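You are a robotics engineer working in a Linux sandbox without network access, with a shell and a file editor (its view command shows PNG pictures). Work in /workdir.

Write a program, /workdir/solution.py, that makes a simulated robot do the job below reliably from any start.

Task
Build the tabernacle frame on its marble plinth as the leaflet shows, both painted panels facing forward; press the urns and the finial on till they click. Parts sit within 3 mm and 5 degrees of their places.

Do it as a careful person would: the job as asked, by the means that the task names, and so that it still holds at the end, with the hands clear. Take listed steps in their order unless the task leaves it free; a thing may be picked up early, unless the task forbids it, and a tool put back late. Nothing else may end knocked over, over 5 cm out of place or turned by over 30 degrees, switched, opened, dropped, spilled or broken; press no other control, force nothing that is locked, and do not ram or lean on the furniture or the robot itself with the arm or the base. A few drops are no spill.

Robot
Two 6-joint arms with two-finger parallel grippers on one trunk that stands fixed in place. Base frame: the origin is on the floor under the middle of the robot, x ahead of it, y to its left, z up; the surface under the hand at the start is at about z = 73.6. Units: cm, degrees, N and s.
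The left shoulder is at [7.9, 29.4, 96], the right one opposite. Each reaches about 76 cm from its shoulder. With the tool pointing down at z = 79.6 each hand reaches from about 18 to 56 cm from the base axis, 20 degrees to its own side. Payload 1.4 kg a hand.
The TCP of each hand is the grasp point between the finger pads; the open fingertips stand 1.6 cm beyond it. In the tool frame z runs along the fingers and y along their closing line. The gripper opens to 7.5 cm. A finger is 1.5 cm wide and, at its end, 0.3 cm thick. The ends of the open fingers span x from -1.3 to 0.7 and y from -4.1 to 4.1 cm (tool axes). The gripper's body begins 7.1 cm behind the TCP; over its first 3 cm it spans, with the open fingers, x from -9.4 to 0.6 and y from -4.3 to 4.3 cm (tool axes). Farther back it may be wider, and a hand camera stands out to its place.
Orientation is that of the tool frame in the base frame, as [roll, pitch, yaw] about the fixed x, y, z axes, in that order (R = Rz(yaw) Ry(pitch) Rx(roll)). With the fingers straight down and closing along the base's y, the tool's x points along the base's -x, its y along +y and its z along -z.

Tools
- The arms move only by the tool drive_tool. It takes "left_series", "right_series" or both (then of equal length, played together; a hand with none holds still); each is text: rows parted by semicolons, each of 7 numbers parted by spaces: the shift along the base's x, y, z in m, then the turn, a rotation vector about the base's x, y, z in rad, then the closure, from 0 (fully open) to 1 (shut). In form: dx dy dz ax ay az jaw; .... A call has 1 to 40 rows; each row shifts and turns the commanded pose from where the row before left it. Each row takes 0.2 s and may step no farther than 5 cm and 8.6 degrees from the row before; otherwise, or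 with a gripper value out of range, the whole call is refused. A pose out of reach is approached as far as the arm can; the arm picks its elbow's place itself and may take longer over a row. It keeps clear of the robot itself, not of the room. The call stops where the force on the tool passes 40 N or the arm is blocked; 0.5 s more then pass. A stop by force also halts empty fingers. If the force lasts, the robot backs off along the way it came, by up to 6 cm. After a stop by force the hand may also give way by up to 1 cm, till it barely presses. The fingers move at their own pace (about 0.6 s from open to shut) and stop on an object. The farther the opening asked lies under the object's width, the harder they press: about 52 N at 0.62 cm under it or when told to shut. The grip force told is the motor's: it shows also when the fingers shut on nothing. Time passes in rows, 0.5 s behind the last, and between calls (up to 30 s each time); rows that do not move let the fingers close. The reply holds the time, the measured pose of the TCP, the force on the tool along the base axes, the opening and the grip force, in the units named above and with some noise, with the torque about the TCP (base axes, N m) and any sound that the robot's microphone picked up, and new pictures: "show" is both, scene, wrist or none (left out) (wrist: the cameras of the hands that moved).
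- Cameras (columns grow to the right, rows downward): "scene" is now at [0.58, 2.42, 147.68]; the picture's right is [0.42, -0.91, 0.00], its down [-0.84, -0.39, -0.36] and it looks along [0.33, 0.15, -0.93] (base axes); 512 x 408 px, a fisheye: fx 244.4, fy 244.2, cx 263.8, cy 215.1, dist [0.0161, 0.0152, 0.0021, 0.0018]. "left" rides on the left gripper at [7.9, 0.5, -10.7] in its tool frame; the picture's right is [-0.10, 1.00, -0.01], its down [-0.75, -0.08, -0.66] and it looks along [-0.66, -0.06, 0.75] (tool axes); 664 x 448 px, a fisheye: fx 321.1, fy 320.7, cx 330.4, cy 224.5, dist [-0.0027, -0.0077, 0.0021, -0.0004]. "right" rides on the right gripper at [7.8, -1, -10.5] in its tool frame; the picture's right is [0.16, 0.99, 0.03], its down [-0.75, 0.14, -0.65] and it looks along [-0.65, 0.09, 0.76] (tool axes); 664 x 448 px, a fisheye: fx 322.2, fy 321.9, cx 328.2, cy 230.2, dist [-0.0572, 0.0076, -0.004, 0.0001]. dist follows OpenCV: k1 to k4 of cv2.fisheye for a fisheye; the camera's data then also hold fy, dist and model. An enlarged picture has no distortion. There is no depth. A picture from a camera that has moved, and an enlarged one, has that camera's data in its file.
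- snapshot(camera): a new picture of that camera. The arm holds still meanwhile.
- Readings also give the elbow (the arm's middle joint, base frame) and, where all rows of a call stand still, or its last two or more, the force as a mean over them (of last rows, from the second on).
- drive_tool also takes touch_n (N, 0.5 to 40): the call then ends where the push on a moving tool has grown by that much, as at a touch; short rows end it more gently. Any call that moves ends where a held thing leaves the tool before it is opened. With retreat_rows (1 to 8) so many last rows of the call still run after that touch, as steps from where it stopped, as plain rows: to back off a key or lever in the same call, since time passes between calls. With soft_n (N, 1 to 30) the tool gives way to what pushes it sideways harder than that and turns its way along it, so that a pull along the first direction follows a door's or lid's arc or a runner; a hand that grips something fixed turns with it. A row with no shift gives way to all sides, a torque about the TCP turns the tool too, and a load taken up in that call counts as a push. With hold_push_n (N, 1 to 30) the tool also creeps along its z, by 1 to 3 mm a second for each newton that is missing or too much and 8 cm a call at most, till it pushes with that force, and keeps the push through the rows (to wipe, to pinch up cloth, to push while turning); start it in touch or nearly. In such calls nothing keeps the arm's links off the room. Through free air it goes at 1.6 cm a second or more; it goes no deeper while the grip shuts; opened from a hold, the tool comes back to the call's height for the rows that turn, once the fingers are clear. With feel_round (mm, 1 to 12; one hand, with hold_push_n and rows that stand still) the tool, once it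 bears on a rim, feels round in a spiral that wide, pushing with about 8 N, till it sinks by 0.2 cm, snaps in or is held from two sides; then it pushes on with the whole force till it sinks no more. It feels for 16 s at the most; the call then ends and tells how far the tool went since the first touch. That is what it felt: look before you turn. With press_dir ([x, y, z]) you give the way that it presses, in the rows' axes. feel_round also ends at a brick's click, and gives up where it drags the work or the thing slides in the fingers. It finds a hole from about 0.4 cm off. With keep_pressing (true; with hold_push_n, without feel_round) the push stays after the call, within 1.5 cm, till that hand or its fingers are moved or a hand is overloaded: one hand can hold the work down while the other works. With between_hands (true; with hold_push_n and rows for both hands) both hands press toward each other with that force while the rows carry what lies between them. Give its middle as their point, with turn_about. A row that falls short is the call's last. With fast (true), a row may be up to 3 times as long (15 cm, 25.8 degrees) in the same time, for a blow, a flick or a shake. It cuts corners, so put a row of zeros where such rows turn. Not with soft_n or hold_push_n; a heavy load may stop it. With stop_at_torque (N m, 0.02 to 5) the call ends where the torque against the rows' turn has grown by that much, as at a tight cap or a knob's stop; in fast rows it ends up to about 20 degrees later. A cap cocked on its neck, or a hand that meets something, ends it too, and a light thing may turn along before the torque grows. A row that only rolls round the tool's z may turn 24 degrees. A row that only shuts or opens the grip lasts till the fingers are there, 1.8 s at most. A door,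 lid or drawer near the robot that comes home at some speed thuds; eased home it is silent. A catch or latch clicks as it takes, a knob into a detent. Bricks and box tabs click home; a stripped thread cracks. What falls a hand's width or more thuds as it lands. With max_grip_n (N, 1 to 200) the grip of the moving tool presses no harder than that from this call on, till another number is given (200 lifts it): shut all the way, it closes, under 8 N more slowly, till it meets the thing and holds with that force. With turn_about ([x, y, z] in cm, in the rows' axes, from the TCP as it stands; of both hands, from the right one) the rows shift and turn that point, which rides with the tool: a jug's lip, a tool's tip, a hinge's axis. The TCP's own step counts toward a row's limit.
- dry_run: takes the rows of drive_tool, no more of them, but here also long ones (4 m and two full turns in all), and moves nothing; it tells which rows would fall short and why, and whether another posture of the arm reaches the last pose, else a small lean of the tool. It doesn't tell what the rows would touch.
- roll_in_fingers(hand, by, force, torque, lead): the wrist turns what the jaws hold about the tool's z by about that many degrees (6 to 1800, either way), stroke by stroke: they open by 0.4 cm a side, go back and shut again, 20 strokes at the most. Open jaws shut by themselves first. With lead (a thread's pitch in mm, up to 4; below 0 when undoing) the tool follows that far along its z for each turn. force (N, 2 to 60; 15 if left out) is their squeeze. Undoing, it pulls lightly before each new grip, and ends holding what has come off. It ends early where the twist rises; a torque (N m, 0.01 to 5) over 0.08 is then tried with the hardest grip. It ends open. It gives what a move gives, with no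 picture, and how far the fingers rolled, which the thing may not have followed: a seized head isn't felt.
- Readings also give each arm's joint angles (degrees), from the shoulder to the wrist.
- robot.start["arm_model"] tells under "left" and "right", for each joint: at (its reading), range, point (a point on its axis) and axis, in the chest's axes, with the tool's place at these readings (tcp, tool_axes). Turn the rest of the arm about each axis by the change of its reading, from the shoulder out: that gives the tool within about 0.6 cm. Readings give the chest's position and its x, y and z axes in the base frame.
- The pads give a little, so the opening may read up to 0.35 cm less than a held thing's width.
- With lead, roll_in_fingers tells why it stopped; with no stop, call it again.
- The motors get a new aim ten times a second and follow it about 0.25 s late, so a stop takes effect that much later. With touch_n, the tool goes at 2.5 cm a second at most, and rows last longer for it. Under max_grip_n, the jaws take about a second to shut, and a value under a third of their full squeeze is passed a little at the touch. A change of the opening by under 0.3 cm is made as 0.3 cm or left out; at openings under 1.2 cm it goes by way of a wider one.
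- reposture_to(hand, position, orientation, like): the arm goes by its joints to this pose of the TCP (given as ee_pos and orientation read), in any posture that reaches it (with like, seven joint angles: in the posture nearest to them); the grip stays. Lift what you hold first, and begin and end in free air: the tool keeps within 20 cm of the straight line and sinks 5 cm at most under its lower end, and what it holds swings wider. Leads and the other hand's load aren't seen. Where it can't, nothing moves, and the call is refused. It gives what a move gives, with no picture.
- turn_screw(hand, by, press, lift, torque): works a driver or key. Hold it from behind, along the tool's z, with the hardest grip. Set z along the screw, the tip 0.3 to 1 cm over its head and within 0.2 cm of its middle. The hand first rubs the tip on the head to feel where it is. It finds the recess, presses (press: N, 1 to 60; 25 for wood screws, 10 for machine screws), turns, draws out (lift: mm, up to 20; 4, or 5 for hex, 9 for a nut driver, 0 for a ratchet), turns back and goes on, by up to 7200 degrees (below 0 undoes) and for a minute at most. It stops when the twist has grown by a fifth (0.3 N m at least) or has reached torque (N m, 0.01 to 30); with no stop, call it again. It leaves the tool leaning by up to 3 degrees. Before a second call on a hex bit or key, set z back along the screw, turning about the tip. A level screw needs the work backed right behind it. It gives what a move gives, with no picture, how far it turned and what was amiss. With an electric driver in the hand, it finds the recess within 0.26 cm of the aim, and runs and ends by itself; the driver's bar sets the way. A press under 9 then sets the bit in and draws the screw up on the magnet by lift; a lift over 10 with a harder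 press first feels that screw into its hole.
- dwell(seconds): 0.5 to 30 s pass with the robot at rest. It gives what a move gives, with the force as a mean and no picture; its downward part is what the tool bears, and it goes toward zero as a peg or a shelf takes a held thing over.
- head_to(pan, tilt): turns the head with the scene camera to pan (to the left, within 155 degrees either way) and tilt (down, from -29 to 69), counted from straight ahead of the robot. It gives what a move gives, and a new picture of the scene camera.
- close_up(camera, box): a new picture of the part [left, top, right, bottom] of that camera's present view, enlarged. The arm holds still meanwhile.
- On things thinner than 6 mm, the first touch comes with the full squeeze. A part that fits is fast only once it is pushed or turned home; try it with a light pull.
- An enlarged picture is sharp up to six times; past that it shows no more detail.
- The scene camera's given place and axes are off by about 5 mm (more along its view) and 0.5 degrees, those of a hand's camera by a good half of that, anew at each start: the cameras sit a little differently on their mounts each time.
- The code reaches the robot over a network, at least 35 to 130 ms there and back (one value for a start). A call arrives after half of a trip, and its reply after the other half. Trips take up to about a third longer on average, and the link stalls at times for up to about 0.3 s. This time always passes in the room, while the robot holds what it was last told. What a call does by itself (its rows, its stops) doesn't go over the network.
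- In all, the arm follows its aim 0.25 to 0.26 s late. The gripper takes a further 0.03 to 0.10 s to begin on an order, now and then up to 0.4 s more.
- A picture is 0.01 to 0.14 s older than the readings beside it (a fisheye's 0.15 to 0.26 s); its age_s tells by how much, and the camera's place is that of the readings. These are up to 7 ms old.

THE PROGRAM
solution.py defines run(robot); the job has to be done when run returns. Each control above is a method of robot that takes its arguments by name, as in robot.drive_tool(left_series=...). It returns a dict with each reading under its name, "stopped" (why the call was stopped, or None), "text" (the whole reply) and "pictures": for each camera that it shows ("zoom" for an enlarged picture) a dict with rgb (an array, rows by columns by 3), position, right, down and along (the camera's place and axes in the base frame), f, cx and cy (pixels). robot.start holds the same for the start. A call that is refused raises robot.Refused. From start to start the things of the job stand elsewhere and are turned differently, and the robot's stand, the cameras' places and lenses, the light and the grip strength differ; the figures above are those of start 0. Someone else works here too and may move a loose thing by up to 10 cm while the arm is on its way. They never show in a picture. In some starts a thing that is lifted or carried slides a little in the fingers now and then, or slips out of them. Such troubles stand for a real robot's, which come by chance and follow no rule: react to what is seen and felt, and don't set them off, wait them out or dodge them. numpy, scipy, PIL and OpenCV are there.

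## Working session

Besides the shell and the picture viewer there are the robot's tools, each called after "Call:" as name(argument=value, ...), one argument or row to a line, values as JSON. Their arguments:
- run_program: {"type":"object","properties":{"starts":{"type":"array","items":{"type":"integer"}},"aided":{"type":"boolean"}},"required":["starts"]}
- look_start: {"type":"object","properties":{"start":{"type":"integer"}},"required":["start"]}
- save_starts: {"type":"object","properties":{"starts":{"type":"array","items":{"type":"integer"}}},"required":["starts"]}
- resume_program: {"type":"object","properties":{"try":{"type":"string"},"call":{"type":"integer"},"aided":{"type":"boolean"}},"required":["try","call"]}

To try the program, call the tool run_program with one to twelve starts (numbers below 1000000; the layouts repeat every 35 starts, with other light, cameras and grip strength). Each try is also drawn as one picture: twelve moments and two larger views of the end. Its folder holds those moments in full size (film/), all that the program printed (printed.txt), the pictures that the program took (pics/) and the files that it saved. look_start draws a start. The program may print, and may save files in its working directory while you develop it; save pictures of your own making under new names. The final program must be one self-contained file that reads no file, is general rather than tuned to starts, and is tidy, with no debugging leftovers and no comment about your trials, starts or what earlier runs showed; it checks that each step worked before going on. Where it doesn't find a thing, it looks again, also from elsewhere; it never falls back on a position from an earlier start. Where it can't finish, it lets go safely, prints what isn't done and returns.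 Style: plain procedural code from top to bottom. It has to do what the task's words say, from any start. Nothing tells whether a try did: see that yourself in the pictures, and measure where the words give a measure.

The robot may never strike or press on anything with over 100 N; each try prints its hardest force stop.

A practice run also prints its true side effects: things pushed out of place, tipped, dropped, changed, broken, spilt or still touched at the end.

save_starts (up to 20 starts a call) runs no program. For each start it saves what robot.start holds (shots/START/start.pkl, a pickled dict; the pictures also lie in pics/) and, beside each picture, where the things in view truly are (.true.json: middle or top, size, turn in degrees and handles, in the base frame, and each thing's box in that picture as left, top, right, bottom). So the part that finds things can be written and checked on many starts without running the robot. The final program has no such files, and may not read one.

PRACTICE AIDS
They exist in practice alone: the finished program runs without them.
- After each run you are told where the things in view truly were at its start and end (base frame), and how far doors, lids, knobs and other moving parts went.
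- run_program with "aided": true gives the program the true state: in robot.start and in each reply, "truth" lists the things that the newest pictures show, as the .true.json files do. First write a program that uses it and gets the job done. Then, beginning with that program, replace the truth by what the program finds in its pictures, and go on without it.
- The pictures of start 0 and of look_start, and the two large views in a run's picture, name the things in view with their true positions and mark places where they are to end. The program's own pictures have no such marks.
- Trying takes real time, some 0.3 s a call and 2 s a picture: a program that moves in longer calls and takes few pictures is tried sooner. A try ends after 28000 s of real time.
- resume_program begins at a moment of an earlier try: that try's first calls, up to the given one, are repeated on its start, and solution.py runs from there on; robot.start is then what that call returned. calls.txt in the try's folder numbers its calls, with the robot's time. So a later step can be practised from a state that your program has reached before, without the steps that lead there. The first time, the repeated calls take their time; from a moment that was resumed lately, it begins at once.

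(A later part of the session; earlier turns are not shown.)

```bash
cd /workdir && cat src/50_find.py src/60_arm.py src/62_body.py
```

```text
# ---------------------------------------------------------------- finding things

HUES = {GOLD: (76, 32), BLUE: (250, 28), RED: (30, 22), MARBLE: (186, 30), SKY: (220, 50)}
GOOD_MATCH = 0.5


def find_mat(world, view, level):
    """Find the mat by its pale border, taking it to lie at that height, and the table's end on its right."""
    ridges = np.minimum(cv2.morphologyEx(view['tones'] @ np.float32([1.5, 0, 1]), cv2.MORPH_TOPHAT, np.ones((15, 15))), 0.15)
    step = 0.3
    lines = np.arange(-85, 85, step), np.arange(-55, 55, step)
    grid = np.dstack(np.meshgrid(*lines, [0]))
    tried = []
    for yaw in np.arange(-115, -65, 0.7):
        frame = shift([52, 0, level]) @ turn(yaw * Z)
        seen = sample(ridges, project(view, moved(frame, grid)))
        sums = [seen.sum(k) for k in range(2)]
        sums = [row - np.convolve(row, np.ones(15) / 15, 'same') for row in sums]
        for scale in np.arange(0.86, 1.1, 0.0025):
            apart = np.round((MAT_SIZE - MAT_BORDER) * scale / step).astype(int)
            pairs = [np.sqrt(np.maximum(row[n:], 0) * np.maximum(row[:-n], 0)) for row, n in zip(sums, apart)]
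            middle = [line[pair.argmax()] + n * step / 2 for line, pair, n in zip(lines, pairs, apart)]
            tried.append((sum(map(np.max, pairs)), scale, frame @ shift([*middle, 0])))
    _, world['scale'], at = best(tried)
    mat = world['mat'] = {'pose': at, 'shape': shape(mat_pieces()[0], world['scale'])}
    fit([view], [mat], [], [freedom([mat], at[:3, 3], 1, [0.5, 0.5, 1])], (0.6, 0.5, 0.4, 0.3, 0.2, 0.15, 0.1, 0.1, 0.05))
    levelling = turn(np.degrees(np.cross(mat['pose'][:3, 2], Z)), eye_of(view))
    for item in (mat, view['camera']):
        item['pose'] = levelling @ item['pose']
    across = MAT_SIZE[0] / 2 + np.arange(1, 30, 0.5)
    strip = np.dstack(np.meshgrid(across, np.arange(-22, 22), [-MAT_THICKNESS])) * world['scale']
    hues = np.median(sample(view['tones'], project(view, moved(mat['pose'], strip))), 0)[:, 1:]
    world['wall'] = across[np.append(length(hues[:-1] - hues[0]) > 0.1, True).argmax()]
    furnish(world)
    return agreement([view], [mat], world['fixtures'])[0] > 0.4


def paint_maps(world, view):
    """For each paint, how much each pixel looks like it; the mat's grey is the reference."""
    if 'paints' not in view:
        pixels = np.dstack(np.meshgrid(*(np.arange(1.5, n, 4) for n in view['size'])))
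        points = on_level(view, pixels, world['mat']['pose'][2, 3])
        outside, hues = beyond_mat(world, points).max(-1), sample(view['tones'], pixels)[..., 1:]

        def bare(where):
            some = slice(None, None, where.sum() // 2000 + 1)
            return hues[where][some][visible(view, points[where][some], blockers(world))]

        on_mat, on_table = bare(outside < -2), bare((outside > -0.5) & (outside < 3))
        if len(on_mat) > 100:
            view['camera']['grey'][:] = np.median(on_mat, 0)
        grey = view['camera']['grey']
        off_mat = cv2.resize(outside.astype(np.float32), view['size']) > -1
        maps = []
        for direction, width in map(np.radians, HUES.values()):
            axes = np.float32([[np.cos(direction), np.sin(direction)], [-np.sin(direction), np.cos(direction)]])
            along, across = np.moveaxis((view['tones'][..., 1:] - grey) @ axes.T, -1, 0)
            table_tint = np.percentile((on_table - grey) @ axes[0], 90) if len(on_table) > 50 else 0.3 * axes[0, 1]
            least = np.where(off_mat, np.float32(np.clip(table_tint + 0.04, 0.05, 0.42)), np.float32(0.05))
            maps.append(np.clip((along - least) / 0.08, 0, 1)
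                        * np.clip((along * float(np.tan(width)) - np.abs(across)) / 0.05 + 0.5, 0, 1))
        view['paints'] = maps
    return view['paints']


def painted(maps, pixels, paints):
    """The maps' values at the pixels, each in its own paint."""
    values = np.zeros(pixels.shape[:-1], np.float32)
    for paint in set(paints):
        values[..., paints == paint] = sample(maps[paint], pixels[..., paints == paint, :])
    return values


def main_paint(form):
    return int(form['skin'][0, 6])


def fringe(view, points, ways_out):
    """Points just outside an outline."""
    apart = 0.15 + 3 * length(points - eye_of(view)) / view['focal'][0]
    return (points + apart[:, None] * ways_out)[length(ways_out) > 0.5]


def likeness(world, views, thing, others):
    """From 0 to 1: how well the views bear out a thing's pose, by its edges and paints."""
    things, inside, around = others + [thing], [], []
    for view in views:
        maps = paint_maps(world, view)
        points, paints = seen_skin(view, thing, things)
        inside.append(painted(maps, project(view, points), paints))
        points, _, _, ways_out = seen_contour(view, thing, things)
        beside = on_level(view, project(view, fringe(view, points, ways_out)), world['mat']['pose'][2, 3] + 0.05)
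        around.append(sample(maps[main_paint(thing['shape'])], project(view, beside[visible(view, beside, things)])))
    inside, around = np.concatenate(inside), np.concatenate(around)
    matched, shown = agreement(views, [thing], things)
    return matched * shown / (shown + 3) * np.sqrt(inside.sum() / (len(inside) + 1)) * (1 - around.sum() / (len(around) + 5))


def blobs(world, view, known, near=None, reach=0):
    """Patches of paint that the known things leave unexplained, and maps that count for and against each paint."""
    maps, step = paint_maps(world, view), 3
    some = np.max([m[1::step, 1::step] for m in maps], 0) > 0.5
    pixels = np.argwhere(some)[:, ::-1] * step + 1
    points = on_level(view, pixels, world['mat']['pose'][2, 3] - MAT_THICKNESS)
    explained = np.zeros(some.shape, np.uint8)
    explained[some] = ~in_frame(view, pixels) | hidden(eye_of(view), points, without(known, world['mat']), view['balls'])
    explained = cv2.dilate(explained, np.ones((3, 3)))
    wanted = beyond_mat(world, points).max(1) < 10
    some[some] = wanted if near is None else wanted & (length(np.cross(near - eye_of(view), sight_lines(view, pixels))) < reach)
    labels, count = ndimage.label(ndimage.binary_fill_holes(ndimage.binary_opening(some & (explained == 0), np.ones((2, 2)))))
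    cells = np.argwhere(labels)
    patches = [cells[labels[labels > 0] == k, ::-1] * step - 0.5 for k in range(1, count)]
    weight = 1 - cv2.resize(explained.astype(np.float32), view['size'])
    return patches, [(2 * m - 1) * weight for m in maps]


def on_edge(world, place):
    return -0.6 < beyond_mat(world, place).max() < 1.8


def stances(world, kind, rests, place):
    """For each way of resting at a place, the orientations through a full turn."""
    form, mat = world['shapes'][kind], world['mat']['pose']
    side = beyond_mat(world, place).argmax()
    outward = mat[:3, side] * np.sign((place - mat[:3, 3]) @ mat[:3, side])
    for rest, tilt in itertools.product(rests, (0, 15, 30) if on_edge(world, place) else (0,)):
        folds = FOLDS[kind] if abs(turn(rest)[2, 2]) > 0.99 else 1
        radius = length(moved(turn(rest), form['corners'] - form['middle'])[:, :2]).max()
        yaws = np.linspace(0, 360 / folds, int(8 * radius / folds) + 2, endpoint=False) if folds else [0]
        yield [(turn(tilt * np.cross(Z, outward)) @ turn(yaw * Z) @ turn(rest))[:3, :3] for yaw in yaws]


def resting_freedom(world, thing):
    middle = middle_of(thing)
    if on_edge(world, middle):
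        return freedom([thing], middle, [0.7, 0.7, 0.1], [5, 5, 12])
    return freedom([thing], middle, [0.7, 0.7, 0.003], [0.01, 0.01, 12])


def proposals(world, view, kind, rests, patch, votes):
    """The few poses in which a kind of part would best cover a patch."""
    form, level, centre = world['shapes'][kind], world['mat']['pose'][2, 3], patch.mean(0)
    shifts = (patch - centre)[np.random.default_rng(0).permutation(len(patch))[:700], None]
    open_view, found = dict(view, balls=np.zeros((0, 4))), []
    for turns in stances(world, kind, rests, on_level(view, centre, level + 0.8)):
        ring = []
        for axes in turns:
            height = level - ((form['corners'] - form['middle']) @ axes[2]).min()
            thing = {'shape': form, 'pose': pose(axes, on_level(view, centre, height) - axes @ form['middle'])}
            points, paints = seen_skin(open_view, thing, [])
            rims, _, _, ways_out = contour(thing, eye_of(view))
            beside = fringe(view, rims, ways_out)
            beside = beside[~hidden(eye_of(view), 2 * beside - eye_of(view), [thing], open_view['balls'])]
            some = np.random.default_rng(0).permutation(len(points))[:60]
            scores = (painted(votes, project(view, points[some]) + shifts, paints[some]).sum(1) / max(len(some), 10)
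                      - 0.6 * sample(votes[main_paint(form)], project(view, beside[::len(beside) // 40 + 1]) + shifts).mean(1))
            ring.append((scores.max(), axes, centre + shifts[scores.argmax(), 0], height))
        found += [entry for k, entry in enumerate(ring) if entry[0] >= max(ring[k - 1][0], ring[(k + 1) % len(ring)][0], 0.45)]
    for _, axes, pixel, height in sorted(found, key=lambda entry: -entry[0])[:2 + len(rests) + len(found) // 4]:
        thing = {'kind': kind, 'shape': form}
        for _ in range(2):
            thing['pose'] = settled(world, form, axes, on_level(view, pixel, height))
            height = middle_of(thing)[2]
        yield thing


def best_match(world, views, kinds, known, patch, votes, any_rest):
    """The part, of these kinds, that explains a patch of the first view best."""
    view, matches = views[0], [{'score': 0}]
    far = length(on_level(view, patch.mean(0), world['mat']['pose'][2, 3]) - eye_of(view))
    for kind in kinds:
        form = world['shapes'][kind]
        area = (sample(votes[main_paint(form)], patch) > 0).sum() * (3 * far / view['focal'][0]) ** 2
        if area > 0.2 * form['size'].max() * min(form['size'][:2]):
            for thing in proposals(world, view, kind, RESTS[kind][:None if any_rest else 1], patch, votes):
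                slide_into_line(view, thing, known, 0.9, np.linspace(-1, 1, 7) * min(90 / form['size'].max(), 24))
                fit(views, [thing], known + [thing], [resting_freedom(world, thing)], (0.1, 0.3, 0.25, 0.15, 0.07, 0.04))
                matches.append(dict(thing, score=likeness(world, views, thing, known)))
    return max(matches, key=lambda match: match['score'])


def missing_kinds(world):
    return [kind for kind, count in COUNT.items() if sum(part['kind'] == kind for part in world['parts']) < count]


def find_parts(world, view, any_rest=False):
    """Add to the world what the view shows of the missing parts, the surest first."""
    while missing_kinds(world):
        patches, votes = blobs(world, view, blockers(world))
        matches = [best_match(world, [view], missing_kinds(world), blockers(world), patch, votes, any_rest)
                   for patch in patches]
        matches = sorted((m for m in matches if m['score'] > GOOD_MATCH), key=lambda match: -match['score'])
        if not matches:
            return
        for match in matches:
            if match['score'] > matches[0]['score'] - 0.2 and match['kind'] in missing_kinds(world):
                world['parts'].append(match)

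# ---------------------------------------------------------------- arms
# An arm's true pose differs from its readings. The model of that difference has 22 numbers:
# shift and turn of the foot, six joint offsets, four sags, shift and turn of the camera's mount.
# What the latest picture shows beyond that model is the trim, which holds till the arm travels on.

ERROR_SPREAD = np.repeat([2.5, 1.5, 3.0, 0.4, 0.3, 0.4], [3, 3, 6, 4, 3, 3])
FULL_OPENING = 7.5


def make_arm(start, name):
    model = start['arm_model'][name]
    real = length(np.array(model['axis'])) > 0.5
    point, axis, at = (np.array(model[key])[real] for key in ('point', 'axis', 'at'))
    tool_axes = np.array(model['tool_axes'])
    upper, fore = point[2] - point[1], point[3] - point[2]
    drop = point[4] - point[3] - dot(point[4] - point[3], axis[4]) * axis[4]
    arm = {'name': name, 'side': np.sign(axis[0][2]), 'limits': np.array(model['range'])[real],
           'foot': np.array([*point[0][:2], point[1][2]]) + start['chest position'],
           'links': [length((point[1] - point[0])[:2]), length(upper), length(fore), length(drop)],
           'crook': at[2] - angle(upper, fore), 'tip': tool_axes @ (model['tcp'] - point[3] - drop),
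           'errors': np.zeros(22), 'trim': np.eye(4), 'sightings': [], 'held': None, 'opening': FULL_OPENING,
           'grey': np.zeros(2, np.float32)}
    read_arm(arm, start)
    arm['command'] = arm['read']
    arm['mount'] = inverse(arm['read']) @ camera_pose(start['pictures'][name])
    return arm


def read_arm(arm, reply):
    name = arm['name']
    axes = Rotation.from_euler('xyz', reply[name + '_orientation'], degrees=True).as_matrix()
    arm['read'] = pose(axes, reply[name + '_ee_pos'])
    arm['joints'] = solve_joints(arm, arm['read'])[0]
    arm['width'] = reply[name + '_grip_width']
    arm['force'] = np.array(reply.get(name + '_mean force', reply[name + '_wrist_force']))
    carry_along(arm)


def carry_along(arm):
    if arm['held']:
        arm['held']['pose'] = tool_pose(arm) @ arm['held']['in_hand']


def hinge(offset, axis, degrees):
    """Poses that shift and then turn about a coordinate axis, one for each angle."""
    matrix = np.tile(shift(offset), np.shape(degrees) + (1, 1))
    i, j = (axis + 1) % 3, (axis + 2) % 3
    matrix[..., i, i] = matrix[..., j, j] = np.cos(np.radians(degrees))
    matrix[..., j, i] = np.sin(np.radians(degrees))
    matrix[..., i, j] = -matrix[..., j, i]
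    return matrix


def link_poses(arm, joints):
    """Poses of the six links and of the tool, as the readings would give them."""
    (out, upper, fore, drop), side, q = arm['links'], arm['side'], np.moveaxis(joints, -1, 0)
    steps = [hinge(arm['foot'], 2, side * q[0]), hinge(out * X, 1, q[1]), hinge(upper * Z, 1, q[2] - arm['crook']),
             hinge(fore * Z, 1, q[3] + arm['crook']), hinge(drop * Z, 0, side * (q[4] - 90)),
             hinge(0 * Z, 2, side * q[5]), shift(arm['tip'])]
    return list(itertools.accumulate(steps, np.matmul))


def solve_joints(arm, tools):
    """Joint angles at which the readings give these tool poses, and the cosine of the elbow's bend."""
    (out, upper, fore, drop), side = arm['links'], arm['side']
    x, z = tools[..., :3, 0], tools[..., :3, 2]
    wrist = tools[..., :3, 3] - tools[..., :3, :3] @ arm['tip'] - arm['foot']
    radial = unit(wrist * [1, 1, 0])
    swing = np.arcsin(np.clip(dot(z, np.cross(Z, radial)), -1, 1))
    pitch = np.pi - np.arctan2(dot(z, radial), -z[..., 2])
    far, high = dot(wrist, radial) - out - drop * np.sin(pitch), wrist[..., 2] - drop * np.cos(pitch)
    stretch = (far ** 2 + high ** 2 - upper ** 2 - fore ** 2) / (2 * upper * fore)
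    bend = np.arccos(np.clip(stretch, -1, 1))
    shoulder = np.arctan2(far, high) - np.arctan2(fore * np.sin(bend), upper + fore * np.cos(bend))
    elbow = bend + np.radians(arm['crook'])
    unrolled = radial * np.cos(pitch)[..., None] - Z * np.sin(pitch)[..., None]
    roll = np.arctan2(dot(np.cross(unrolled, x), z), dot(unrolled, x))
    joints = [side * np.radians(heading(radial)), shoulder, elbow, pitch - shoulder - elbow,
              np.pi / 2 - side * swing, side * roll]
    return np.degrees(np.stack(joints, -1)), stretch


def joint_errors(arm, joints, errors):
    links = link_poses(arm, joints)
    weight = links[5][..., :3, 3] + 4 * links[5][..., :3, 2]
    wrong = np.zeros(np.shape(joints)) + errors[6:12]
    for k, axis, lever in ((1, 1, 30), (2, 1, 30), (3, 1, 12), (4, 0, 12)):
        torque = np.cross(weight - links[k][..., :3, 3], -Z)
        wrong[..., k] += errors[11 + k] * dot(torque, links[k][..., :3, axis]) / lever
    return wrong


def foot_error(arm, errors):
    return arm['trim'] @ shift(errors[:3]) @ turn(errors[3:6], arm['foot'])


def true_links(arm, joints, errors=None):
    errors = arm['errors'] if errors is None else errors
    foot = foot_error(arm, errors)
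    return [foot @ link for link in link_poses(arm, joints + joint_errors(arm, joints, errors))]


def true_mount(arm, errors=None):
    errors = arm['errors'] if errors is None else errors
    return arm['mount'] @ shift(errors[16:19]) @ turn(errors[19:22])


def tool_pose(arm):
    return true_links(arm, arm['joints'])[-1]


def joints_for(arm, tools):
    """Joint readings that truly put the tool at these poses, and the degrees left to the nearest limit."""
    joints, stretch = solve_joints(arm, inverse(foot_error(arm, arm['errors'])) @ tools)
    joints = joints - joint_errors(arm, joints - arm['errors'][6:12], arm['errors'])
    room = np.minimum(joints - arm['limits'][:, 0], arm['limits'][:, 1] - joints).min(-1)
    room = np.minimum(room, joints[..., 2] - arm['crook'] - 8)
    return joints, np.where(stretch < 1, room, -90)



def misfits(arm, errors, sightings):
    """How far the model's camera poses lie from those that the pictures gave, in units of their noise."""
    seen, joints, weights = (np.array([s[key] for s in sightings]) for key in ('pose', 'joints', 'weight'))
    model = true_links(arm, joints, errors)[-1] @ true_mount(arm, errors)
    turns = Rotation.from_matrix(seen[:, :3, :3] @ model[:, :3, :3].transpose(0, 2, 1)).as_rotvec()
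    misses = np.einsum('nij,nj->ni', weights, np.hstack([seen[:, :3, 3] - model[:, :3, 3], turns]))
    return np.append(misses / (1 + dot(misses, misses)[:, None] / 16) ** 0.3, errors / ERROR_SPREAD)


def calibrate(arm):
    arm['trim'] = np.eye(4)
    arm['errors'] = least_squares(lambda errors: misfits(arm, errors, arm['sightings']), arm['errors'],
                                  x_scale=ERROR_SPREAD, ftol=1e-3).x

# ---------------------------------------------------------------- clearance
# The arms are covered with balls (x, y, z, radius); the fingers' balls are tight, the others generous.

def beads(a, b, radius, count):
    return table(np.linspace(a, b, count), radius)


def finger_balls():
    z, low, high, thick = np.array([(-6, -9.2, 1.1, 3), (-4.8, -8.5, 1.1, 3), (-3.4, -4.4, 1, 2.9), (-2, -3.2, 0.95, 2),
                                    (0, -1.6, 0.75, 1.1), (1.7, -0.55, 0.55, 0.3)]).T
    rows = []
    for at in (1.52, 1.25, 0.85, 0.35, -0.3, -1.1, -2, -3.2, -4.6, -6):
        radius, a, b = np.interp(at, z, thick) / 2, np.interp(at, z, low), np.interp(at, z, high)
        rows.append(beads((a + radius, radius, at), (b - radius, radius, at), radius, 4))
    return np.vstack(rows)


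FINGER = finger_balls()
PALM = np.vstack([beads((-8.2, y, -8), (-0.6, y, -8), 2.1, 4) for y in (-3.6, -1.2, 1.2, 3.6)]
                 + [beads((-7.4, 0, -11.5), (-4.4, 0, -11.5), 3.7, 2)])
LINK_BALLS = [beads(-5 * Z, 0 * Z, 5.5, 2), beads(4 * Z, 26.4 * Z, 5.2, 6), beads((-5.8, 0, 1.4), 25.2 * Z, 4.4, 7),
              np.vstack([beads((-3, 0, 3.5), (-7.5, 0, 7.4), 4, 3)]), beads(-Z, 2 * Z, 3.9, 2)]


def placed_balls(poses, balls):
    centres = balls[:, :3] @ np.swapaxes(poses[..., :3, :3], -1, -2) + poses[..., None, :3, 3]
    return np.concatenate([centres, np.broadcast_to(balls[:, 3:], centres.shape[:-1] + (1,))], -1)


def hand_balls(arm, opening):
    finger = FINGER + [0, opening / 2, 0, 0]
    camera = moved(arm['mount'], -1.0 * Z)
    return np.vstack([finger, finger * [1, -1, 1, 1], PALM, beads((0, 0, -11.3), camera, 1.1, 6), [[*camera, 2.5]]])


def arm_balls(arm, joints, opening):
    links = true_links(arm, joints)
    return np.concatenate([placed_balls(link, balls) for link, balls in zip(links, LINK_BALLS)]
                          + [placed_balls(links[-1], hand_balls(arm, opening))], -2)


def gaps(balls, things, most):
    """Each ball's distance from the nearest of the things, or the given most if that is less."""
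    centres, radii = np.ascontiguousarray(balls.reshape(-1, 4)[:, :3].T), balls[..., 3].ravel()
    found = np.full(len(radii), float(most))
    low, high = centres - radii - most, centres + radii + most
    for thing in things:
        form, corners = thing['shape'], moved(thing['pose'], thing['shape']['corners'])
        overlap = (low < corners.max(0)[:, None]) & (high > corners.min(0)[:, None])
        near = np.flatnonzero(overlap[0] & overlap[1] & overlap[2])
        local = thing['pose'][:3, :3].T @ (centres[:, near] - thing['pose'][:3, 3:])
        for planes, box in zip(form['planes'], form['boxes'][..., None]) if len(near) else ():
            apart = np.sqrt((np.maximum(np.maximum(box[0] - local, local - box[1]), 0) ** 2).sum(0))
            nearer = np.flatnonzero(apart - radii[near] < found[near])
            by_planes = (planes[:, :3] @ local[:, nearer] + planes[:, 3:]).max(0)
            apart = np.where(by_planes > 0, np.maximum(by_planes, apart[nearer]), by_planes)
            found[near[nearer]] = np.minimum(found[near[nearer]], apart - radii[near[nearer]])
    return found.reshape(balls.shape[:-1])


def ball_gaps(balls, others, most):
    flat = balls.reshape(-1, 4)
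    apart, nearest = cKDTree(others[:, :3]).query(flat[:, :3], distance_upper_bound=most + 11)
    return np.minimum(apart - np.append(others[:, 3], 0)[nearest] - flat[:, 3], most).reshape(balls.shape[:-1])
```

```bash
cd /workdir && cat src/65_move.py src/70_look.py src/80_plan.py
```

```text
# ---------------------------------------------------------------- moving

PARKED = np.array([16.0, -35, 75, 50, 90, 0])
CM_PER_DEGREE = np.array([0.8, 0.8, 0.7, 0.4, 0.3, 0.2])


class Setback(Exception):
    """A step did not work; the message says why."""


def other_arm(world, arm):
    return without(world['arms'], arm)[0]


def present_balls(arm):
    return arm_balls(arm, arm['joints'], arm['width'])


def robot_balls(world):
    return np.vstack([present_balls(arm) for arm in world['arms']])


def obstacles(world, *ignored):
    return without(blockers(world) + world['room'], *ignored)


def arm_gaps(arm, balls, things, most):
    """The distance of each ball beyond the shoulder from the things; the camera's also from its own arm."""
    found = gaps(balls[:, 3:], things, most)
    to_camera = length(balls[:, :15, :3] - balls[:, -1:, :3]) - balls[:, :15, 3] - balls[:, -1:, 3]
    found[:, -1] = np.minimum(found[:, -1], to_camera.min(1))
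    return found


def clearance(world, arm, joints, most):
    held = arm['held']
    balls = arm_balls(arm, joints, max(arm['width'], arm['opening']))
    if held:
        points = np.vstack([held['shape']['edges'][::5, :3], held['shape']['skin'][::13, :3]])
        load = placed_balls(true_links(arm, joints)[-1] @ held['in_hand'], table(points, 0.1))
        balls = np.concatenate([balls[:, :-1], load, balls[:, -1:]], 1)
    return np.minimum(arm_gaps(arm, balls, obstacles(world, held), most).min(1),
                      ball_gaps(balls, present_balls(other_arm(world, arm)), most + 2).min(1) - 2)


def plan_path(world, arm, goal, margin):
    """Joint angles that lead to the goal on straight lines, clear of everything and with the hand kept low."""
    ends = np.array([arm['joints'], goal])
    at_ends = clearance(world, arm, ends, margin + 1) - 0.15

    def free(joints):
        needed = (at_ends + 0.1 * cdist(joints * CM_PER_DEGREE, ends * CM_PER_DEGREE)).min(1)
        return clearance(world, arm, joints, margin + 0.1) >= np.minimum(needed, margin)

    def passable(a, b):
        return free(np.linspace(a, b, int(length((b - a) * CM_PER_DEGREE) / 1.2) + 3)).all()

    if passable(*ends):
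        return ends
    chance = world['chance']
    for count, scatter in ((250, 10), (500, 25)):
        share = np.clip(chance.uniform(-0.3, 1.3, (count, 1)), 0, 1)
        nodes = ends[0] + share * (ends[1] - ends[0])
        nodes = nodes + chance.normal(size=(count, 6)) * chance.uniform(0.1, 1, (count, 1)) * scatter / np.sqrt(CM_PER_DEGREE)
        nodes = np.clip(nodes, np.maximum(arm['limits'][:, 0] + 6, [-90, -90, arm['crook'] + 15, -90, 25, -180]),
                        np.minimum(arm['limits'][:, 1] - 6, [120, 120, 170, 90, 155, 180]))
        nodes = np.vstack([ends, nodes[free(nodes) & (wrist_reach(arm, nodes) > 7)]])
        heights = link_poses(arm, nodes)[-1][:, 2, 3] - world['mat']['pose'][2, 3]
        costs = (cdist(nodes * CM_PER_DEGREE, nodes * CM_PER_DEGREE) + 5) * (1 + np.add.outer(heights, heights) / 100)
        checked = set()
        for _ in range(3 * count):
            total, before = dijkstra(costs, indices=0, return_predecessors=True)
            if np.isinf(total[1]):
                break
            route = [1]
            while route[0]:
                route.insert(0, before[route[0]])
            for a, b in (pair for pair in zip(route, route[1:]) if pair not in checked):
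                if not passable(nodes[a], nodes[b]):
                    costs[a, b] = costs[b, a] = 0
                    break
                checked.add((a, b))
            else:
                return nodes[route]
    raise Setback('no clear way for the %s arm' % arm['name'])


def wrist_reach(arm, joints):
    links = link_poses(arm, joints)
    return dot(links[4][..., :3, 3] - arm['foot'], links[0][..., :3, 0])


def drive(world, arm, readings, **options):
    """Step the command as the readings are to step; tells whether the call ran to its end."""
    rows, last = [], arm['read']
    for reading in readings:
        offset, twist = reading[:3, 3] - last[:3, 3], turn_between(last, reading)
        rows.append(' '.join('%.6f' % v for v in [*offset / 100, *np.radians(twist), 1 - arm['opening'] / FULL_OPENING]))
        arm['command'], last = shift(offset) @ turn(twist, arm['command'][:3, 3]) @ arm['command'], reading
    for first in range(0, len(rows), 40):
        reply = world['robot'].drive_tool(**{arm['name'] + '_series': '; '.join(rows[first:first + 40])}, **options)
        arm['reply'] = reply
        for each in world['arms']:
            read_arm(each, reply)
        if reply['stopped']:
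            arm['command'] = arm['read']
            return False
    return True


def eased(readings_at, stride):
    """Readings along a way given as a function of 0 to 1, with a gentle start and end."""
    rough = readings_at(np.linspace(0, 1, 9))
    rows = 8 * max(max(length(b[:3, 3] - a[:3, 3]) / stride, length(turn_between(a, b)) / 7) for a, b in zip(rough, rough[1:]))
    share = np.linspace(0, 1, int(1.5 * rows) + 3)[1:]
    return list(readings_at(share * share * (3 - 2 * share)))


def follow(world, arm, path):
    readings = [reading for a, b in zip(path, path[1:]) for reading in
                eased(lambda share: link_poses(arm, a + share[:, None] * (b - a))[-1], 3 if arm['held'] else 4.4)]
    if not drive(world, arm, readings + readings[-1:]):
        raise Setback('the %s arm was stopped on its way: %s' % (arm['name'], arm['reply']['stopped']))


def travel(world, arm, goal, margin=1.5):
    arm['trim'] = np.eye(4)
    if np.abs(goal - arm['joints']).max() > 1.5:
        follow(world, arm, plan_path(world, arm, goal, margin))


def travel_to(world, arm, tool, margin=1.5):
    arm['trim'] = np.eye(4)
    travel(world, arm, joints_for(arm, tool)[0], margin)


def readings_for(arm, tools):
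    joints, room = joints_for(arm, np.array([tool_pose(arm), *tools]))
    if room[1:].min() < min(room[0], 0) - 2:
        raise Setback('the %s arm cannot reach that far' % arm['name'])
    return link_poses(arm, joints[1:] + arm['joints'] - joints[0])[-1]


def glide(world, arm, tool, stride=1.5, **options):
    """Move the tool on a straight line."""
    start = tool_pose(arm)
    offset, twist = tool[:3, 3] - start[:3, 3], turn_between(start, tool)
    readings = eased(lambda share: readings_for(arm, [shift(s * offset) @ turn(s * twist, start[:3, 3]) @ start for s in share]), stride)
    return drive(world, arm, readings + readings[-1:] * 2, **options)


def set_opening(world, arm, opening, **options):
    arm['opening'] = float(np.clip(opening, 0, FULL_OPENING))
    drive(world, arm, [arm['read']] * 3, **options)

# ---------------------------------------------------------------- looking

DOWN = turn(180 * Y)
ATTITUDES = np.array([turn(-tilt * Y) @ turn(swing * X) @ DOWN @ turn(roll * Z) for tilt in range(-15, 91, 15)
                      for swing in range(-50, 51, 25) for roll in range(-100, 101, 25)])


def enlarged(world, name, view, points, least=20):
    """A picture of the square that holds these points in a camera's view."""
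    pixels = project(view, points)
    half = min(max(np.ptp(pixels, axis=0).max() / 2, least), view['size'].min() / 2 - 1)
    centre = np.clip((pixels.min(0) + pixels.max(0)) / 2, half, view['size'] - half)
    box = [int(v) for v in (*(centre - half), *(centre + half))]
    return world['robot'].close_up(camera=name, box=box)['pictures']['zoom']


def survey(world, level):
    """The whole work top, in enlarged pictures of the scene camera."""
    spots = [(30, y) for y in (58, 29, 4, -20, -45)] + [(66, y) for y in (56, 23, -8, -40)]
    tiles = [enlarged(world, 'scene', world['overview'], [(*spot, level)], 55) for spot in spots]
    return make_view(mosaic(tiles), world['scene'], robot_balls(world))


def landmarks(world, *ignored):
    return without(world['parts'] + [world['mat']], *ignored, *(arm['held'] for arm in world['arms']))


def locate_hand(world, arm, picture, ignored=()):
    """Find where a hand's camera truly was, from the known things in its picture, and learn from that."""
    arm['trim'] = np.eye(4)
    joints = solve_joints(arm, camera_pose(picture) @ inverse(arm['mount']))[0]
    expected = true_links(arm, joints)[-1] @ true_mount(arm)
    camera = {'pose': expected, 'grey': arm['grey']}
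    view, own_balls = make_view(picture, camera), arm_balls(arm, joints, arm['width'])
    targets, things = landmarks(world, *ignored), blockers(world)
    doubt = max(1.2 * 0.6 ** len(arm['sightings']), 0.1)

    def follow_camera():
        view['balls'] = np.vstack([placed_balls(camera['pose'] @ inverse(expected), own_balls),
                                   present_balls(other_arm(world, arm))])

    follow_camera()
    for degrees in (9 * doubt, 3 * doubt) if doubt > 0.1 else ():
        swing_into_line(view, targets, things, degrees)
        follow_camera()
    free = freedom([camera], eye_of(view), 1.5 * doubt, 3 * doubt)
    spreads = np.geomspace(1.5 * doubt, 0.06, 10 if doubt > 0.1 else 4)
    certainty = inverse(fit([view], targets, things, [free], spreads)) - 0.999 * np.eye(6)
    view['matched'], shown = agreement([view], targets, things)
    if view['matched'] > 0.55 and shown > 100:
        noise = free['basis'] @ inverse(certainty) @ free['basis'].T * 4 + np.diag(np.repeat([0.04, 0.0015], 3) ** 2)
        arm['sightings'].append({'pose': camera['pose'], 'joints': joints, 'weight': inverse(np.linalg.cholesky(noise))})
        calibrate(arm)
    else:
        camera['pose'] = expected
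    follow_camera()
    return view


def look(world, arm, ignored=()):
    """A view from a hand; afterwards the hand's pose agrees with it."""
    picture = world['robot'].snapshot(camera=arm['name'])['pictures'][arm['name']]
    view = locate_hand(world, arm, picture, ignored)
    arm['read'] = camera_pose(picture) @ inverse(arm['mount'])
    arm['joints'] = solve_joints(arm, arm['read'])[0]
    trim_to(arm, view['camera'])
    return view


def trim_to(arm, camera):
    arm['trim'] = camera['pose'] @ inverse(tool_pose(arm) @ true_mount(arm)) @ arm['trim']
    carry_along(arm)


def viewpoint(world, arm, points, distances, cost, margin=2.0, ignored=()):
    """The cheapest joint angles from which the hand's camera shows the points, with that cost."""
    centre, mount = points.mean(0), true_mount(arm)
    tools = shift(centre) @ turn(heading(centre - arm['foot']) * Z) @ ATTITUDES
    tools = np.vstack([tools @ shift(-moved(mount, far * unit(Z - 0.3 * Y))) for far in distances])
    joints, room = joints_for(arm, tools)
    usable = (room > 8) & (wrist_reach(arm, joints) > 10)
    joints, eyes = joints[usable], (tools[usable] @ mount)[:, :3, 3]
    costs, found = cost(joints, eyes), [(np.inf, None)]
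    for k in np.argsort(costs):
        if costs[k] > found[-1][0]:
            break
        balls = np.vstack([arm_balls(arm, joints[k], arm['width']), present_balls(other_arm(world, arm))])
        total = costs[k] + 10 * hidden(eyes[k], points, without(blockers(world), *ignored), balls).mean()
        if total < found[-1][0] and clearance(world, arm, joints[[k]], margin + 1) > margin:
            found.append((total, joints[k]))
    return found[-1]


def learn_arm(world, arm):
    """Look at the parts from several unlike postures, to learn how the arm differs from its readings."""
    for _ in range(12):
        if len(arm['sightings']) >= 7:
            return
        middles = np.array([middle_of(part) for part in world['parts']])
        known = np.array([s['joints'] for s in arm['sightings']] + [arm['joints']])
        step = 45 + 20 * len(arm['sightings'])

        def novelty(joints, eyes):
            return np.abs(cdist(joints * [2, 1, 1, 1, 1, 0.6], known * [2, 1, 1, 1, 1, 0.6]).min(1) - step) / 10

        spots = moved(world['mat']['pose'], [(x, -10, 3) for x in (-28, -10, 10, 28)])
        spots = [spot for spot in spots if (length(middles - spot) < 22).sum() > 2]
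        cost, joints = min((viewpoint(world, arm, spot[None], (26, 33, 40), novelty, 3.5) for spot in spots),
                           key=lambda entry: entry[0])
        if joints is None:
            break
        travel(world, arm, joints, 3.5)
        look(world, arm)
    raise Setback('the %s hand cannot find its bearings' % arm['name'])


def learn_scale(world):
    """The pictures leave the size of the world open; the arms' known lengths settle it."""
    eye = world['scene']['pose'][:3, 3]

    def misses(values):
        grown = [[dict(s, pose=shift(values[0] * (s['pose'][:3, 3] - eye)) @ s['pose']) for s in arm['sightings']]
                 for arm in world['arms']]
        return np.concatenate([values[:1] / 0.02, *map(misfits, world['arms'], values[1:].reshape(2, -1), grown)])

    for arm in world['arms']:
        arm['trim'] = np.eye(4)
    guess = np.concatenate([[0], *(arm['errors'] for arm in world['arms'])])
    rescale(world, 1 + least_squares(misses, guess, x_scale='jac', ftol=1e-4).x[0])
    for arm in world['arms']:
        calibrate(arm)


def park(world):
    for arm in world['arms']:
        travel(world, arm, PARKED)


def get_bearings(robot):
    """Raise the arms, find the mat and the parts, and learn the arms' errors."""
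    arms = [make_arm(robot.start, name) for name in ('left', 'right')]
    world = {'robot': robot, 'arms': arms, 'parts': [], 'chance': np.random.default_rng(0)}
    for arm in arms:
        follow(world, arm, [arm['joints'], PARKED])
    picture = robot.head_to(pan=5, tilt=62)['pictures']['scene']
    world['scene'] = {'pose': camera_pose(picture), 'grey': np.zeros(2, np.float32)}
    world['overview'] = make_view(picture, world['scene'])
    view = survey(world, 74.5)
    if not find_mat(world, view, 74.5):
        raise Setback('the mat is not in sight')
    find_parts(world, view)
    for arm in arms:
        locate_hand(world, arm, robot.start['pictures'][arm['name']])
        learn_arm(world, arm)
        travel(world, arm, PARKED)
    learn_scale(world)
    return world

# ---------------------------------------------------------------- choosing grips

# The leaflet's steps: kind, place along the plinth, height of its foot, and how far it slides down onto its seat.
STEPS = [[('apron', 0, 1.4, 0.6)], [('pedestal', end * SPAN, 2, 1.2) for end in ENDS], [('sill', 0, 5, 2)],
         [('base', end * SPAN, 6.2, 0.8) for end in ENDS], [('column', end * SPAN, 7.8, 0.9) for end in ENDS],
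         [('landscape', 0, 5.4, 0.8)], [('capital', end * SPAN, 17, 2.5) for end in ENDS], [('frieze', 0, 18.6, 0.9)],
         [('cornice', 0, 20.8, 1.9)], [('pediment', 0, 21.8, 0.8)],
         [('finial', 0, 25.4, 0.9)], [('urn', end * URN_SPAN, 21.8, 0.9) for end in ENDS]]

# Where the fingers can pinch each kind along its y: x, z, width, and how much less that pinch is liked.
PINCHES = {
    'apron': [(x, 2.5, 0.8, abs(x) / 3) for x in (0, -3, 3)],
    'landscape': [(x, z, 1, abs(x) / 3) for x, z in ((0, 11.7), (-3.8, 11.7), (3.8, 11.7), (-3.8, 8), (3.8, 8))],
    'sill': [(x, 0.6, 5.2, x / 2) for x in (0, 3, 6)],
    'cornice': [(x, 0.55, 5.6, x / 2) for x in (0, 3, 6)],
    'frieze': [(x, 1.2, 3.8, x / 2) for x in (0, 3, 6)],
    'pediment': [(0, 1.9, 2.4, 0), (2.5, 1.5, 2.4, 1)],
    'column': [(0, z, 2.12 - 0.03 * z, abs(z - 6) / 4) for z in (8, 6, 3.5)],
    'pedestal': [(0, 1.9, 3.8, 0)],
    'capital': [(0, 1.2, 3, 0)],
    'base': [(0, 0.6, 3.04, 0)],
    'urn': [(0, 2.2, 2.38, 0)],
    'finial': [(0, 1.4, 2, 0)],
}
FINGER_ROOM, BACK_OFF, LIFT = 1.4, 4.5, 3.5


def grips(kind, form, scale):
    """Tool poses in a part's frame, with their widths and costs."""
    found = []
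    for (x, z, width, cost), flip, slope, short in itertools.product(PINCHES[kind], (0, 180), range(-180, 180, 10), (0, 0.7, 1.25)):
        if (flip and x == 0 and FOLDS[kind] != 1) or (z < 1 and short < 1):
            continue
        tool = shift([x * scale, 0, z * scale]) @ turn(flip * Z) @ turn(slope * Y) @ DOWN @ shift(-short * Z)
        finger = placed_balls(tool, FINGER)
        too_low = max(0.15 - (finger[:, 2] - finger[:, 3]).min(), 0) if abs(slope) <= 50 else 0
        if too_low < 0.45 and gaps(placed_balls(tool, PALM), [{'shape': form, 'pose': np.eye(4)}], 1).min() > 0.3:
            found.append((shift(too_low * Z) @ tool, width * scale, cost + (short + too_low) ** 2 * min(z, 1) ** 2))
    return [np.array(column) for column in zip(*found)]


def symmetries(kind):
    return hinge(0 * Z, 2, np.arange(0, 360, 360 / (FOLDS[kind] or 24)))


def approaches(tools):
    """The poses that a tool passes just before and after it grips or lets go."""
    return np.stack([tools, shift(LIFT / 2 * Z) @ tools, shift(LIFT * Z) @ tools,
                     tools @ shift(-BACK_OFF / 2 * Z), tools @ shift(-BACK_OFF * Z)], -3)


def tool_costs(arm, tools, opening, things, floor):
    """How awkward these tool poses are for an arm to grip or let go in; infinite where it cannot."""
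    costs = np.full(len(tools), np.inf)
    hand = hand_balls(arm, opening)
    above_floor = (tools[:, 2, :3] @ hand[:, :3].T + tools[:, 2, 3:] - 1.2 * hand[:, 3]).min(1) > floor
    usable = np.flatnonzero(above_floor & (tools[:, 2, 2] < 0.2) & (np.abs(tools[:, 2, 1]) < 0.6))
    usable = usable[joints_for(arm, tools[usable])[1] > 2]
    joints, room = joints_for(arm, approaches(tools[usable]))
    room = np.minimum(room, 2 * wrist_reach(arm, joints) - 13).min(1)
    usable, joints, room = usable[room > 2], joints[room > 2], room[room > 2]
    if len(usable):
        balls = arm_balls(arm, joints.reshape(-1, 6), opening)
        spare = arm_gaps(arm, balls, things, 1.8) - np.clip(0.25 * balls[:, 3:, 3], 0.1, 0.6)
        spare = spare.reshape(len(usable), -1).min(1)
        sight = tools[usable, :3, :3] @ -arm['mount'][:3, 3]
        costs[usable] = (np.where(spare > 0, 2.5 * np.maximum(1.2 - spare, 0) ** 2, np.inf) + np.maximum(15 - room, 0) / 5
                         + (angle(tools[usable, :3, 2], -Z) / 55) ** 2 + angle(sight, -Z) / 90
                         + ((joints[:, 0, 4] - 90) / 50) ** 2 + 6 * np.abs(tools[usable, 2, 1]))
    return costs


def grip_table(world, kind, at, ignored):
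    """For each arm and grip, its cost on a part in this pose, and the tool pose that has it."""
    tools, widths, _ = world['grips'][kind]
    tools = (at @ symmetries(kind))[:, None] @ tools
    floor = min(world['mat']['pose'][2, 3], moved(at, world['shapes'][kind]['corners'])[:, 2].min())
    things = obstacles(world, *ignored, *[world['mat']] * int(floor > world['mat']['pose'][2, 3] - 0.1), world['table'])
    costs = [tool_costs(arm, tools.reshape(-1, 4, 4), widths.max() + FINGER_ROOM, things, floor).reshape(tools.shape[:2])
             for arm in world['arms']]
    return np.min(costs, 1), tools[np.argmin(costs, 1), np.arange(tools.shape[1])]


def free_spots(world, part, count):
    """Places on the mat, well apart, with room to put a part down; those between the arms come first."""
    spots = moved(world['mat']['pose'], world['scale'] * np.mgrid[-46:47:2, -22:8:2, 0:1].reshape(3, -1).T)
    reach = part['shape']['radius'] if part['shape']['size'][0] > 5 else 2
    around = without(blockers(world), part, world['mat'])
    room = np.minimum(gaps(table(spots + Z, reach), around, 7.0), 2 - beyond_mat(world, spots).max(1) - reach)
    worth = np.where(room > 2, room - 0.4 * np.max([length(spots - arm['foot']) for arm in world['arms']], 0), -np.inf)
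    for _ in range(count):
        if np.isfinite(worth.max()):
            spot = spots[worth.argmax()]
            worth[length(spots - spot) < 11] = -np.inf
            yield spot


def plan_move(world, part, goal):
    """The cheapest way to bring a part to the goal, by way of the mat if need be: its cost and its first carry."""
    kind, form = part['kind'], part['shape']
    places = [part['pose'], goal]
    tables = [grip_table(world, kind, at, [part]) for at in places]
    if not all(np.isfinite(costs).any() for costs, _ in tables):
        return np.inf, None
    for spots, rests, enough in ((0, [], 12), (3, [0 * X], 25), (6, RESTS[kind], np.inf)):
        for spot, rest in itertools.product(free_spots(world, part, spots), rests):
            folds = FOLDS[kind] if abs(turn(rest)[2, 2]) > 0.99 else 1
            for yaw in np.arange(0, 360 / folds, 45) if folds else [0]:
                places.append(settled(world, form, (turn(yaw * Z) @ turn(rest))[:3, :3], spot))
                tables.append(grip_table(world, kind, places[-1], [part]))
        costs = np.array([costs + world['grips'][kind][2] / 2 + 3 for costs, _ in tables])
        carries = np.array([(row + costs).min((1, 2)) for row in costs])
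        total, after = dijkstra(np.where(np.isfinite(carries), carries, 0), indices=1, return_predecessors=True)
        if total[0] < enough + 6:
            both = costs[0] + costs[after[0]]
            side, grip = np.unravel_index(both.argmin(), both.shape)
            return total[0], {'arm': world['arms'][side], 'width': world['grips'][kind][1][grip], 'final': after[0] == 1,
                              'from': tables[0][1][side, grip], 'to': tables[after[0]][1][side, grip]}
    return np.inf, None
```

```bash
cd /workdir && cat exp/dbg.py exp/e1.py tools/build.py tools/dev.py tools/tplan.py tools/mkworlds.py tools/allplan.sh; ls runs runs/011_start1 v
```

```text
# ---- development hooks (not part of the final program)
import pickle,time,traceback
np.set_printoptions(precision=2,suppress=True,linewidth=200)
LOG=open('log.txt','w');T0=time.time();DBG={'calls':0,'truth':None,'t':0,'world':None}
def log(*a): print('%4d %4.0fs'%(DBG['calls'],time.time()-T0),*a,file=LOG,flush=True)
class Spy:
    def __init__(s,r): s.r=r;s.start=r.start;s.Refused=r.Refused
    def __getattr__(s,n):
        f=getattr(s.r,n)
        def g(**k):
            o=f(**k);DBG['calls']+=1
            if o.get('truth'): DBG['truth']=o['truth']
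            if n=='head_to': DBG['truth0']=o.get('truth');DBG['head']=o
            if n=='drive_tool':
                ex=[l for l in o['text'].split('\n') if l and not l.startswith(('t:','left_','right_','chest','head','left joints allow','right joints allow','truth'))]
                if ex or o['stopped']: log('   !',o['stopped'],[e[:200] for e in ex])
            return o
        return g
def dump(world,name):
    w={k:v for k,v in world.items() if k not in('robot',)}
    for a in w['arms']: a['reply']={k:v for k,v in a.get('reply',{}).items() if k!='pictures'}
    pickle.dump((w,DBG.get('truth0'),DBG['calls']),open(name+'.pkl','wb'))
_locate_hand=locate_hand
def locate_hand(world,arm,picture,ignored=()):
    DBG['world']=world
    arm['trim']=np.eye(4);q=solve_joints(arm,camera_pose(picture)@inverse(arm['mount']))[0];E=true_links(arm,q)[-1]@true_mount(arm)
    v=_locate_hand(world,arm,picture,ignored)
    log('  look',arm['name'],q.round(),'m%.2f'%v['matched'],'d%.2f a%.2f'%(length(eye_of(v)-E[:3,3]),length(turn_between(E,v['camera']['pose']))))
    return v
_mosaic=mosaic
def mosaic(tiles,**k):
    if 'tiles' not in DBG: DBG['tiles']=1;pickle.dump((DBG['head'],tiles),open('survey.pkl','wb'))
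    return _mosaic(tiles,**k)
def run(robot):
    world=get_bearings(Spy(robot))
    log('scale',world['scale'],'z',world['mat']['pose'][2,3],missing_kinds(world))
    for a in world['arms']: log(a['errors'],misfits(a,a['errors'],a['sightings'])[:-22].std())
    dump(world,'world')
import glob,sys
def source(extra=(),upto='99'):
    s='\n'.join(open(f).read().rstrip('\n')+'\n' for f in sorted(glob.glob('/workdir/src/*.py')) if f.split('/')[-1][:2]<=upto)
    for e in extra: s+='\n\n'+open(e).read()
    return s
if __name__=='__main__':
    open('/workdir/solution.py','w').write(source(sys.argv[1:]))
    open('/workdir/tools/sol.py','w').write(source())
import sys,pickle,os,time,json,glob; sys.path.insert(0,'/workdir/tools')
import build; open('/workdir/tools/sol.py','w').write(build.source())
from sol import *
import sol,lay
np.set_printoptions(precision=2,suppress=True,linewidth=200)
KIND={'marble plinth':'plinth','blue pedestal':'pedestal','column base':'base','red column':'column','column capital':'capital','blue apron panel':'apron','gilt sill':'sill','landscape panel':'landscape','blue frieze':'frieze','gilt cornice':'cornice','gilt pediment':'pediment','gilt urn':'urn','red finial':'finial'}
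SC=np.load('/workdir/v/scales.npy')*.9955
PIECES=kit_pieces()
def true_things(truth,s):
    out=[]
    for t in truth:
        if t['tilt'] or t['name'] not in KIND: continue
        k=KIND[t['name']];sh=shape(PIECES[k],SC[s%35])
        out.append(dict(kind=k,shape=sh,pose=shift(t['centre'][:2]+[t['foot_top_z'][0]])@turn(t['yaw']*Z)))
    return out
def rgb_of(view):
    return np.clip(view['rgb']-30,0,255).astype(np.uint8)
def draw(view,things,occ,sc=1):
    im=cv2.resize(rgb_of(view)[...,::-1],None,fx=sc,fy=sc,interpolation=cv2.INTER_CUBIC)
    for t in things:
        p,_,w,_=seen_contour(view,t,occ)
        for u,k in zip(project(view,p),w): cv2.circle(im,tuple(np.round(((u+.5)*sc-.5)*8).astype(int)),4,(0,255,0) if k>.5 else (255,0,255),-1,cv2.LINE_AA,3)
    return im
def sheet(ims,cols,out='/workdir/v/a.png'):
    h=max(i.shape[0] for i in ims);w=max(i.shape[1] for i in ims)
    M=np.zeros((h*((len(ims)+cols-1)//cols),w*cols,3),np.uint8)
    for k,i in enumerate(ims): M[k//cols*h:k//cols*h+i.shape[0],k%cols*w:k%cols*w+i.shape[1]]=i
    cv2.imwrite(out,M)
def label(im,t): 
    im=np.ascontiguousarray(im);cv2.putText(im,str(t),(3,15),0,.5,(0,0,0),3);cv2.putText(im,str(t),(3,15),0,.5,(0,255,0));return im
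from dev import *
W=pickle.load(open('/workdir/v/worlds.pkl','rb'))
for s in map(int,sys.argv[1:]):
    w=W[s];furnish(w);w['grips']={k:grips(k,w['shapes'][k],w['scale']) for k in PINCHES};t0=time.time()
    pl=[p for p in w['parts'] if p['kind']=='plinth'][0]
    if pl['pose'][0,1]<0: pl['pose']=pl['pose']@turn(180*Z)
    line=f"{s:2d} {pl['pose'][:2,3].round()} {heading(pl['pose'][:3,0]):4.0f}:"
    for step in STEPS:
        for kind,x,z,d in step:
            goal=pl['pose']@shift(w['scale']*np.array([x,0,z]))
            c=[(*plan_move(w,p,goal),p) for p in w['parts'] if p['kind']==kind and not p.get('placed')]
            if not c: w['parts'].append(dict(kind=kind,shape=w['shapes'][kind],pose=goal,placed=True));line+=' -' if np.isfinite(grip_table(w,kind,goal,[w['parts'][-1]])[0]).any() else f' {kind}-SEAT';continue
            cost,mv,p=min(c,key=lambda e:e[0])
            line+=f" {mv['arm']['name'][0]}{'' if mv['final'] else '+'}{cost-6:.0f}" if mv else f" {kind}-{'SEAT' if not np.isfinite(grip_table(w,kind,goal,[p])[0]).any() else 'PICK' if not np.isfinite(grip_table(w,kind,p['pose'],[p])[0]).any() else 'LINK'}"
            p['pose']=goal;p['placed']=True
    print(line,'%.0fs'%(time.time()-t0),flush=True)
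from dev import *
W={}
for s in range(35):
    st=pickle.load(open(f'/workdir/shots/{s}/start.pkl','rb'));T=lay.things(s)
    th=true_things(T,s);cam=dict(pose=camera_pose(st['pictures']['scene']));v=make_view(st['pictures']['scene'],cam)
    arms=[make_arm(st,n) for n in('left','right')];v['balls']=np.vstack([present_balls(a) for a in arms])
    fit([v],th,th,[freedom([cam],eye_of(v),2,1)],(1,.7,.5,.3,.2,.1))
    w=dict(scene=cam,parts=[],arms=arms);z=[t for t in th if t['kind']=='plinth'][0]['pose'][2,3]
    ap=[t for t in th if t['kind']=='apron'][0];w['scale']=SC[s];w['wall']=58;vs=[v]
    for a in arms:
        c=dict(pose=camera_pose(st['pictures'][a['name']]));P0=c['pose'];u=make_view(st['pictures'][a['name']],c,present_balls(a))
        swing_into_line(u,th,th,9);swing_into_line(u,th,th,3);fit([u],th,th,[freedom([c],eye_of(u),2,4)],(1,.7,.5,.5,.3,.2,.1));u['balls']=placed_balls(c['pose']@inverse(P0),u['balls']);vs.append(u)
    m=w['mat']=dict(pose=np.eye(4));furnish(w);tr=[]
    for P in [ap['pose']@turn(180*Z)]+[shift(ap['pose'][:3,3]+[dx,dy,0])@turn(y*Z) for y in(-97,-90,-83) for dx in(0,3) for dy in(-2,2)]:
        m['pose']=P@shift(-3*Y);m['pose'][2,3]=z
        fit(vs,[m],th,[freedom([m],m['pose'][:3,3],[3,3,.001],[.001,.001,5])],(.3,.2,.1) if not tr else (1.5,1.5,1,1,.7,.5,.3,.2,.1));tr.append((agreement(vs,[m],th)[0],m['pose']))
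        if tr[0][0]>.55: break
    m['pose']=best(tr)[1];furnish(w)
    print(s,'%.2f'%best(tr)[0],moved(inverse(m['pose']),ap['pose'][:3,3]).round()[:2],end='|')
    for t in T:
        if t['tilt']: k=KIND[t['name']];th.append(dict(kind=k,shape=w['shapes'][k],pose=settled(w,w['shapes'][k],(turn(t['yaw']*Z)@turn(RESTS[k][0]))[:3,:3],np.array(t['centre']))))
    w['parts']=th;furnish(w)
    for a in arms: a['joints']=PARKED
    W[s]=w
pickle.dump(W,open('/workdir/v/worlds.pkl','wb'))
cd /workdir; export OMP_NUM_THREADS=1 OPENBLAS_NUM_THREADS=1; (python tools/tplan.py $(seq 0 17) > /tmp/a.txt &  sleep 3; python tools/tplan.py $(seq 18 34) > /tmp/b.txt; wait); cat /tmp/a.txt /tmp/b.txt
runs:
002_start1
004_start0
005_start0
006_start0
007_start0
008_start0
009_start0
010_start1
010_start12
010_start20
010_start21
010_start23
010_start27
010_start28
010_start34
011_start1

runs/011_start1:
calls.txt
film
film.png
log.txt
pics
printed.txt
solution.py
survey.pkl
world.pkl

v:
a.png
ba.pkl
col.pkl
err0.pkl
handfits.pkl
lay.png
mats.pkl
scales.npy
worlds.pkl
```

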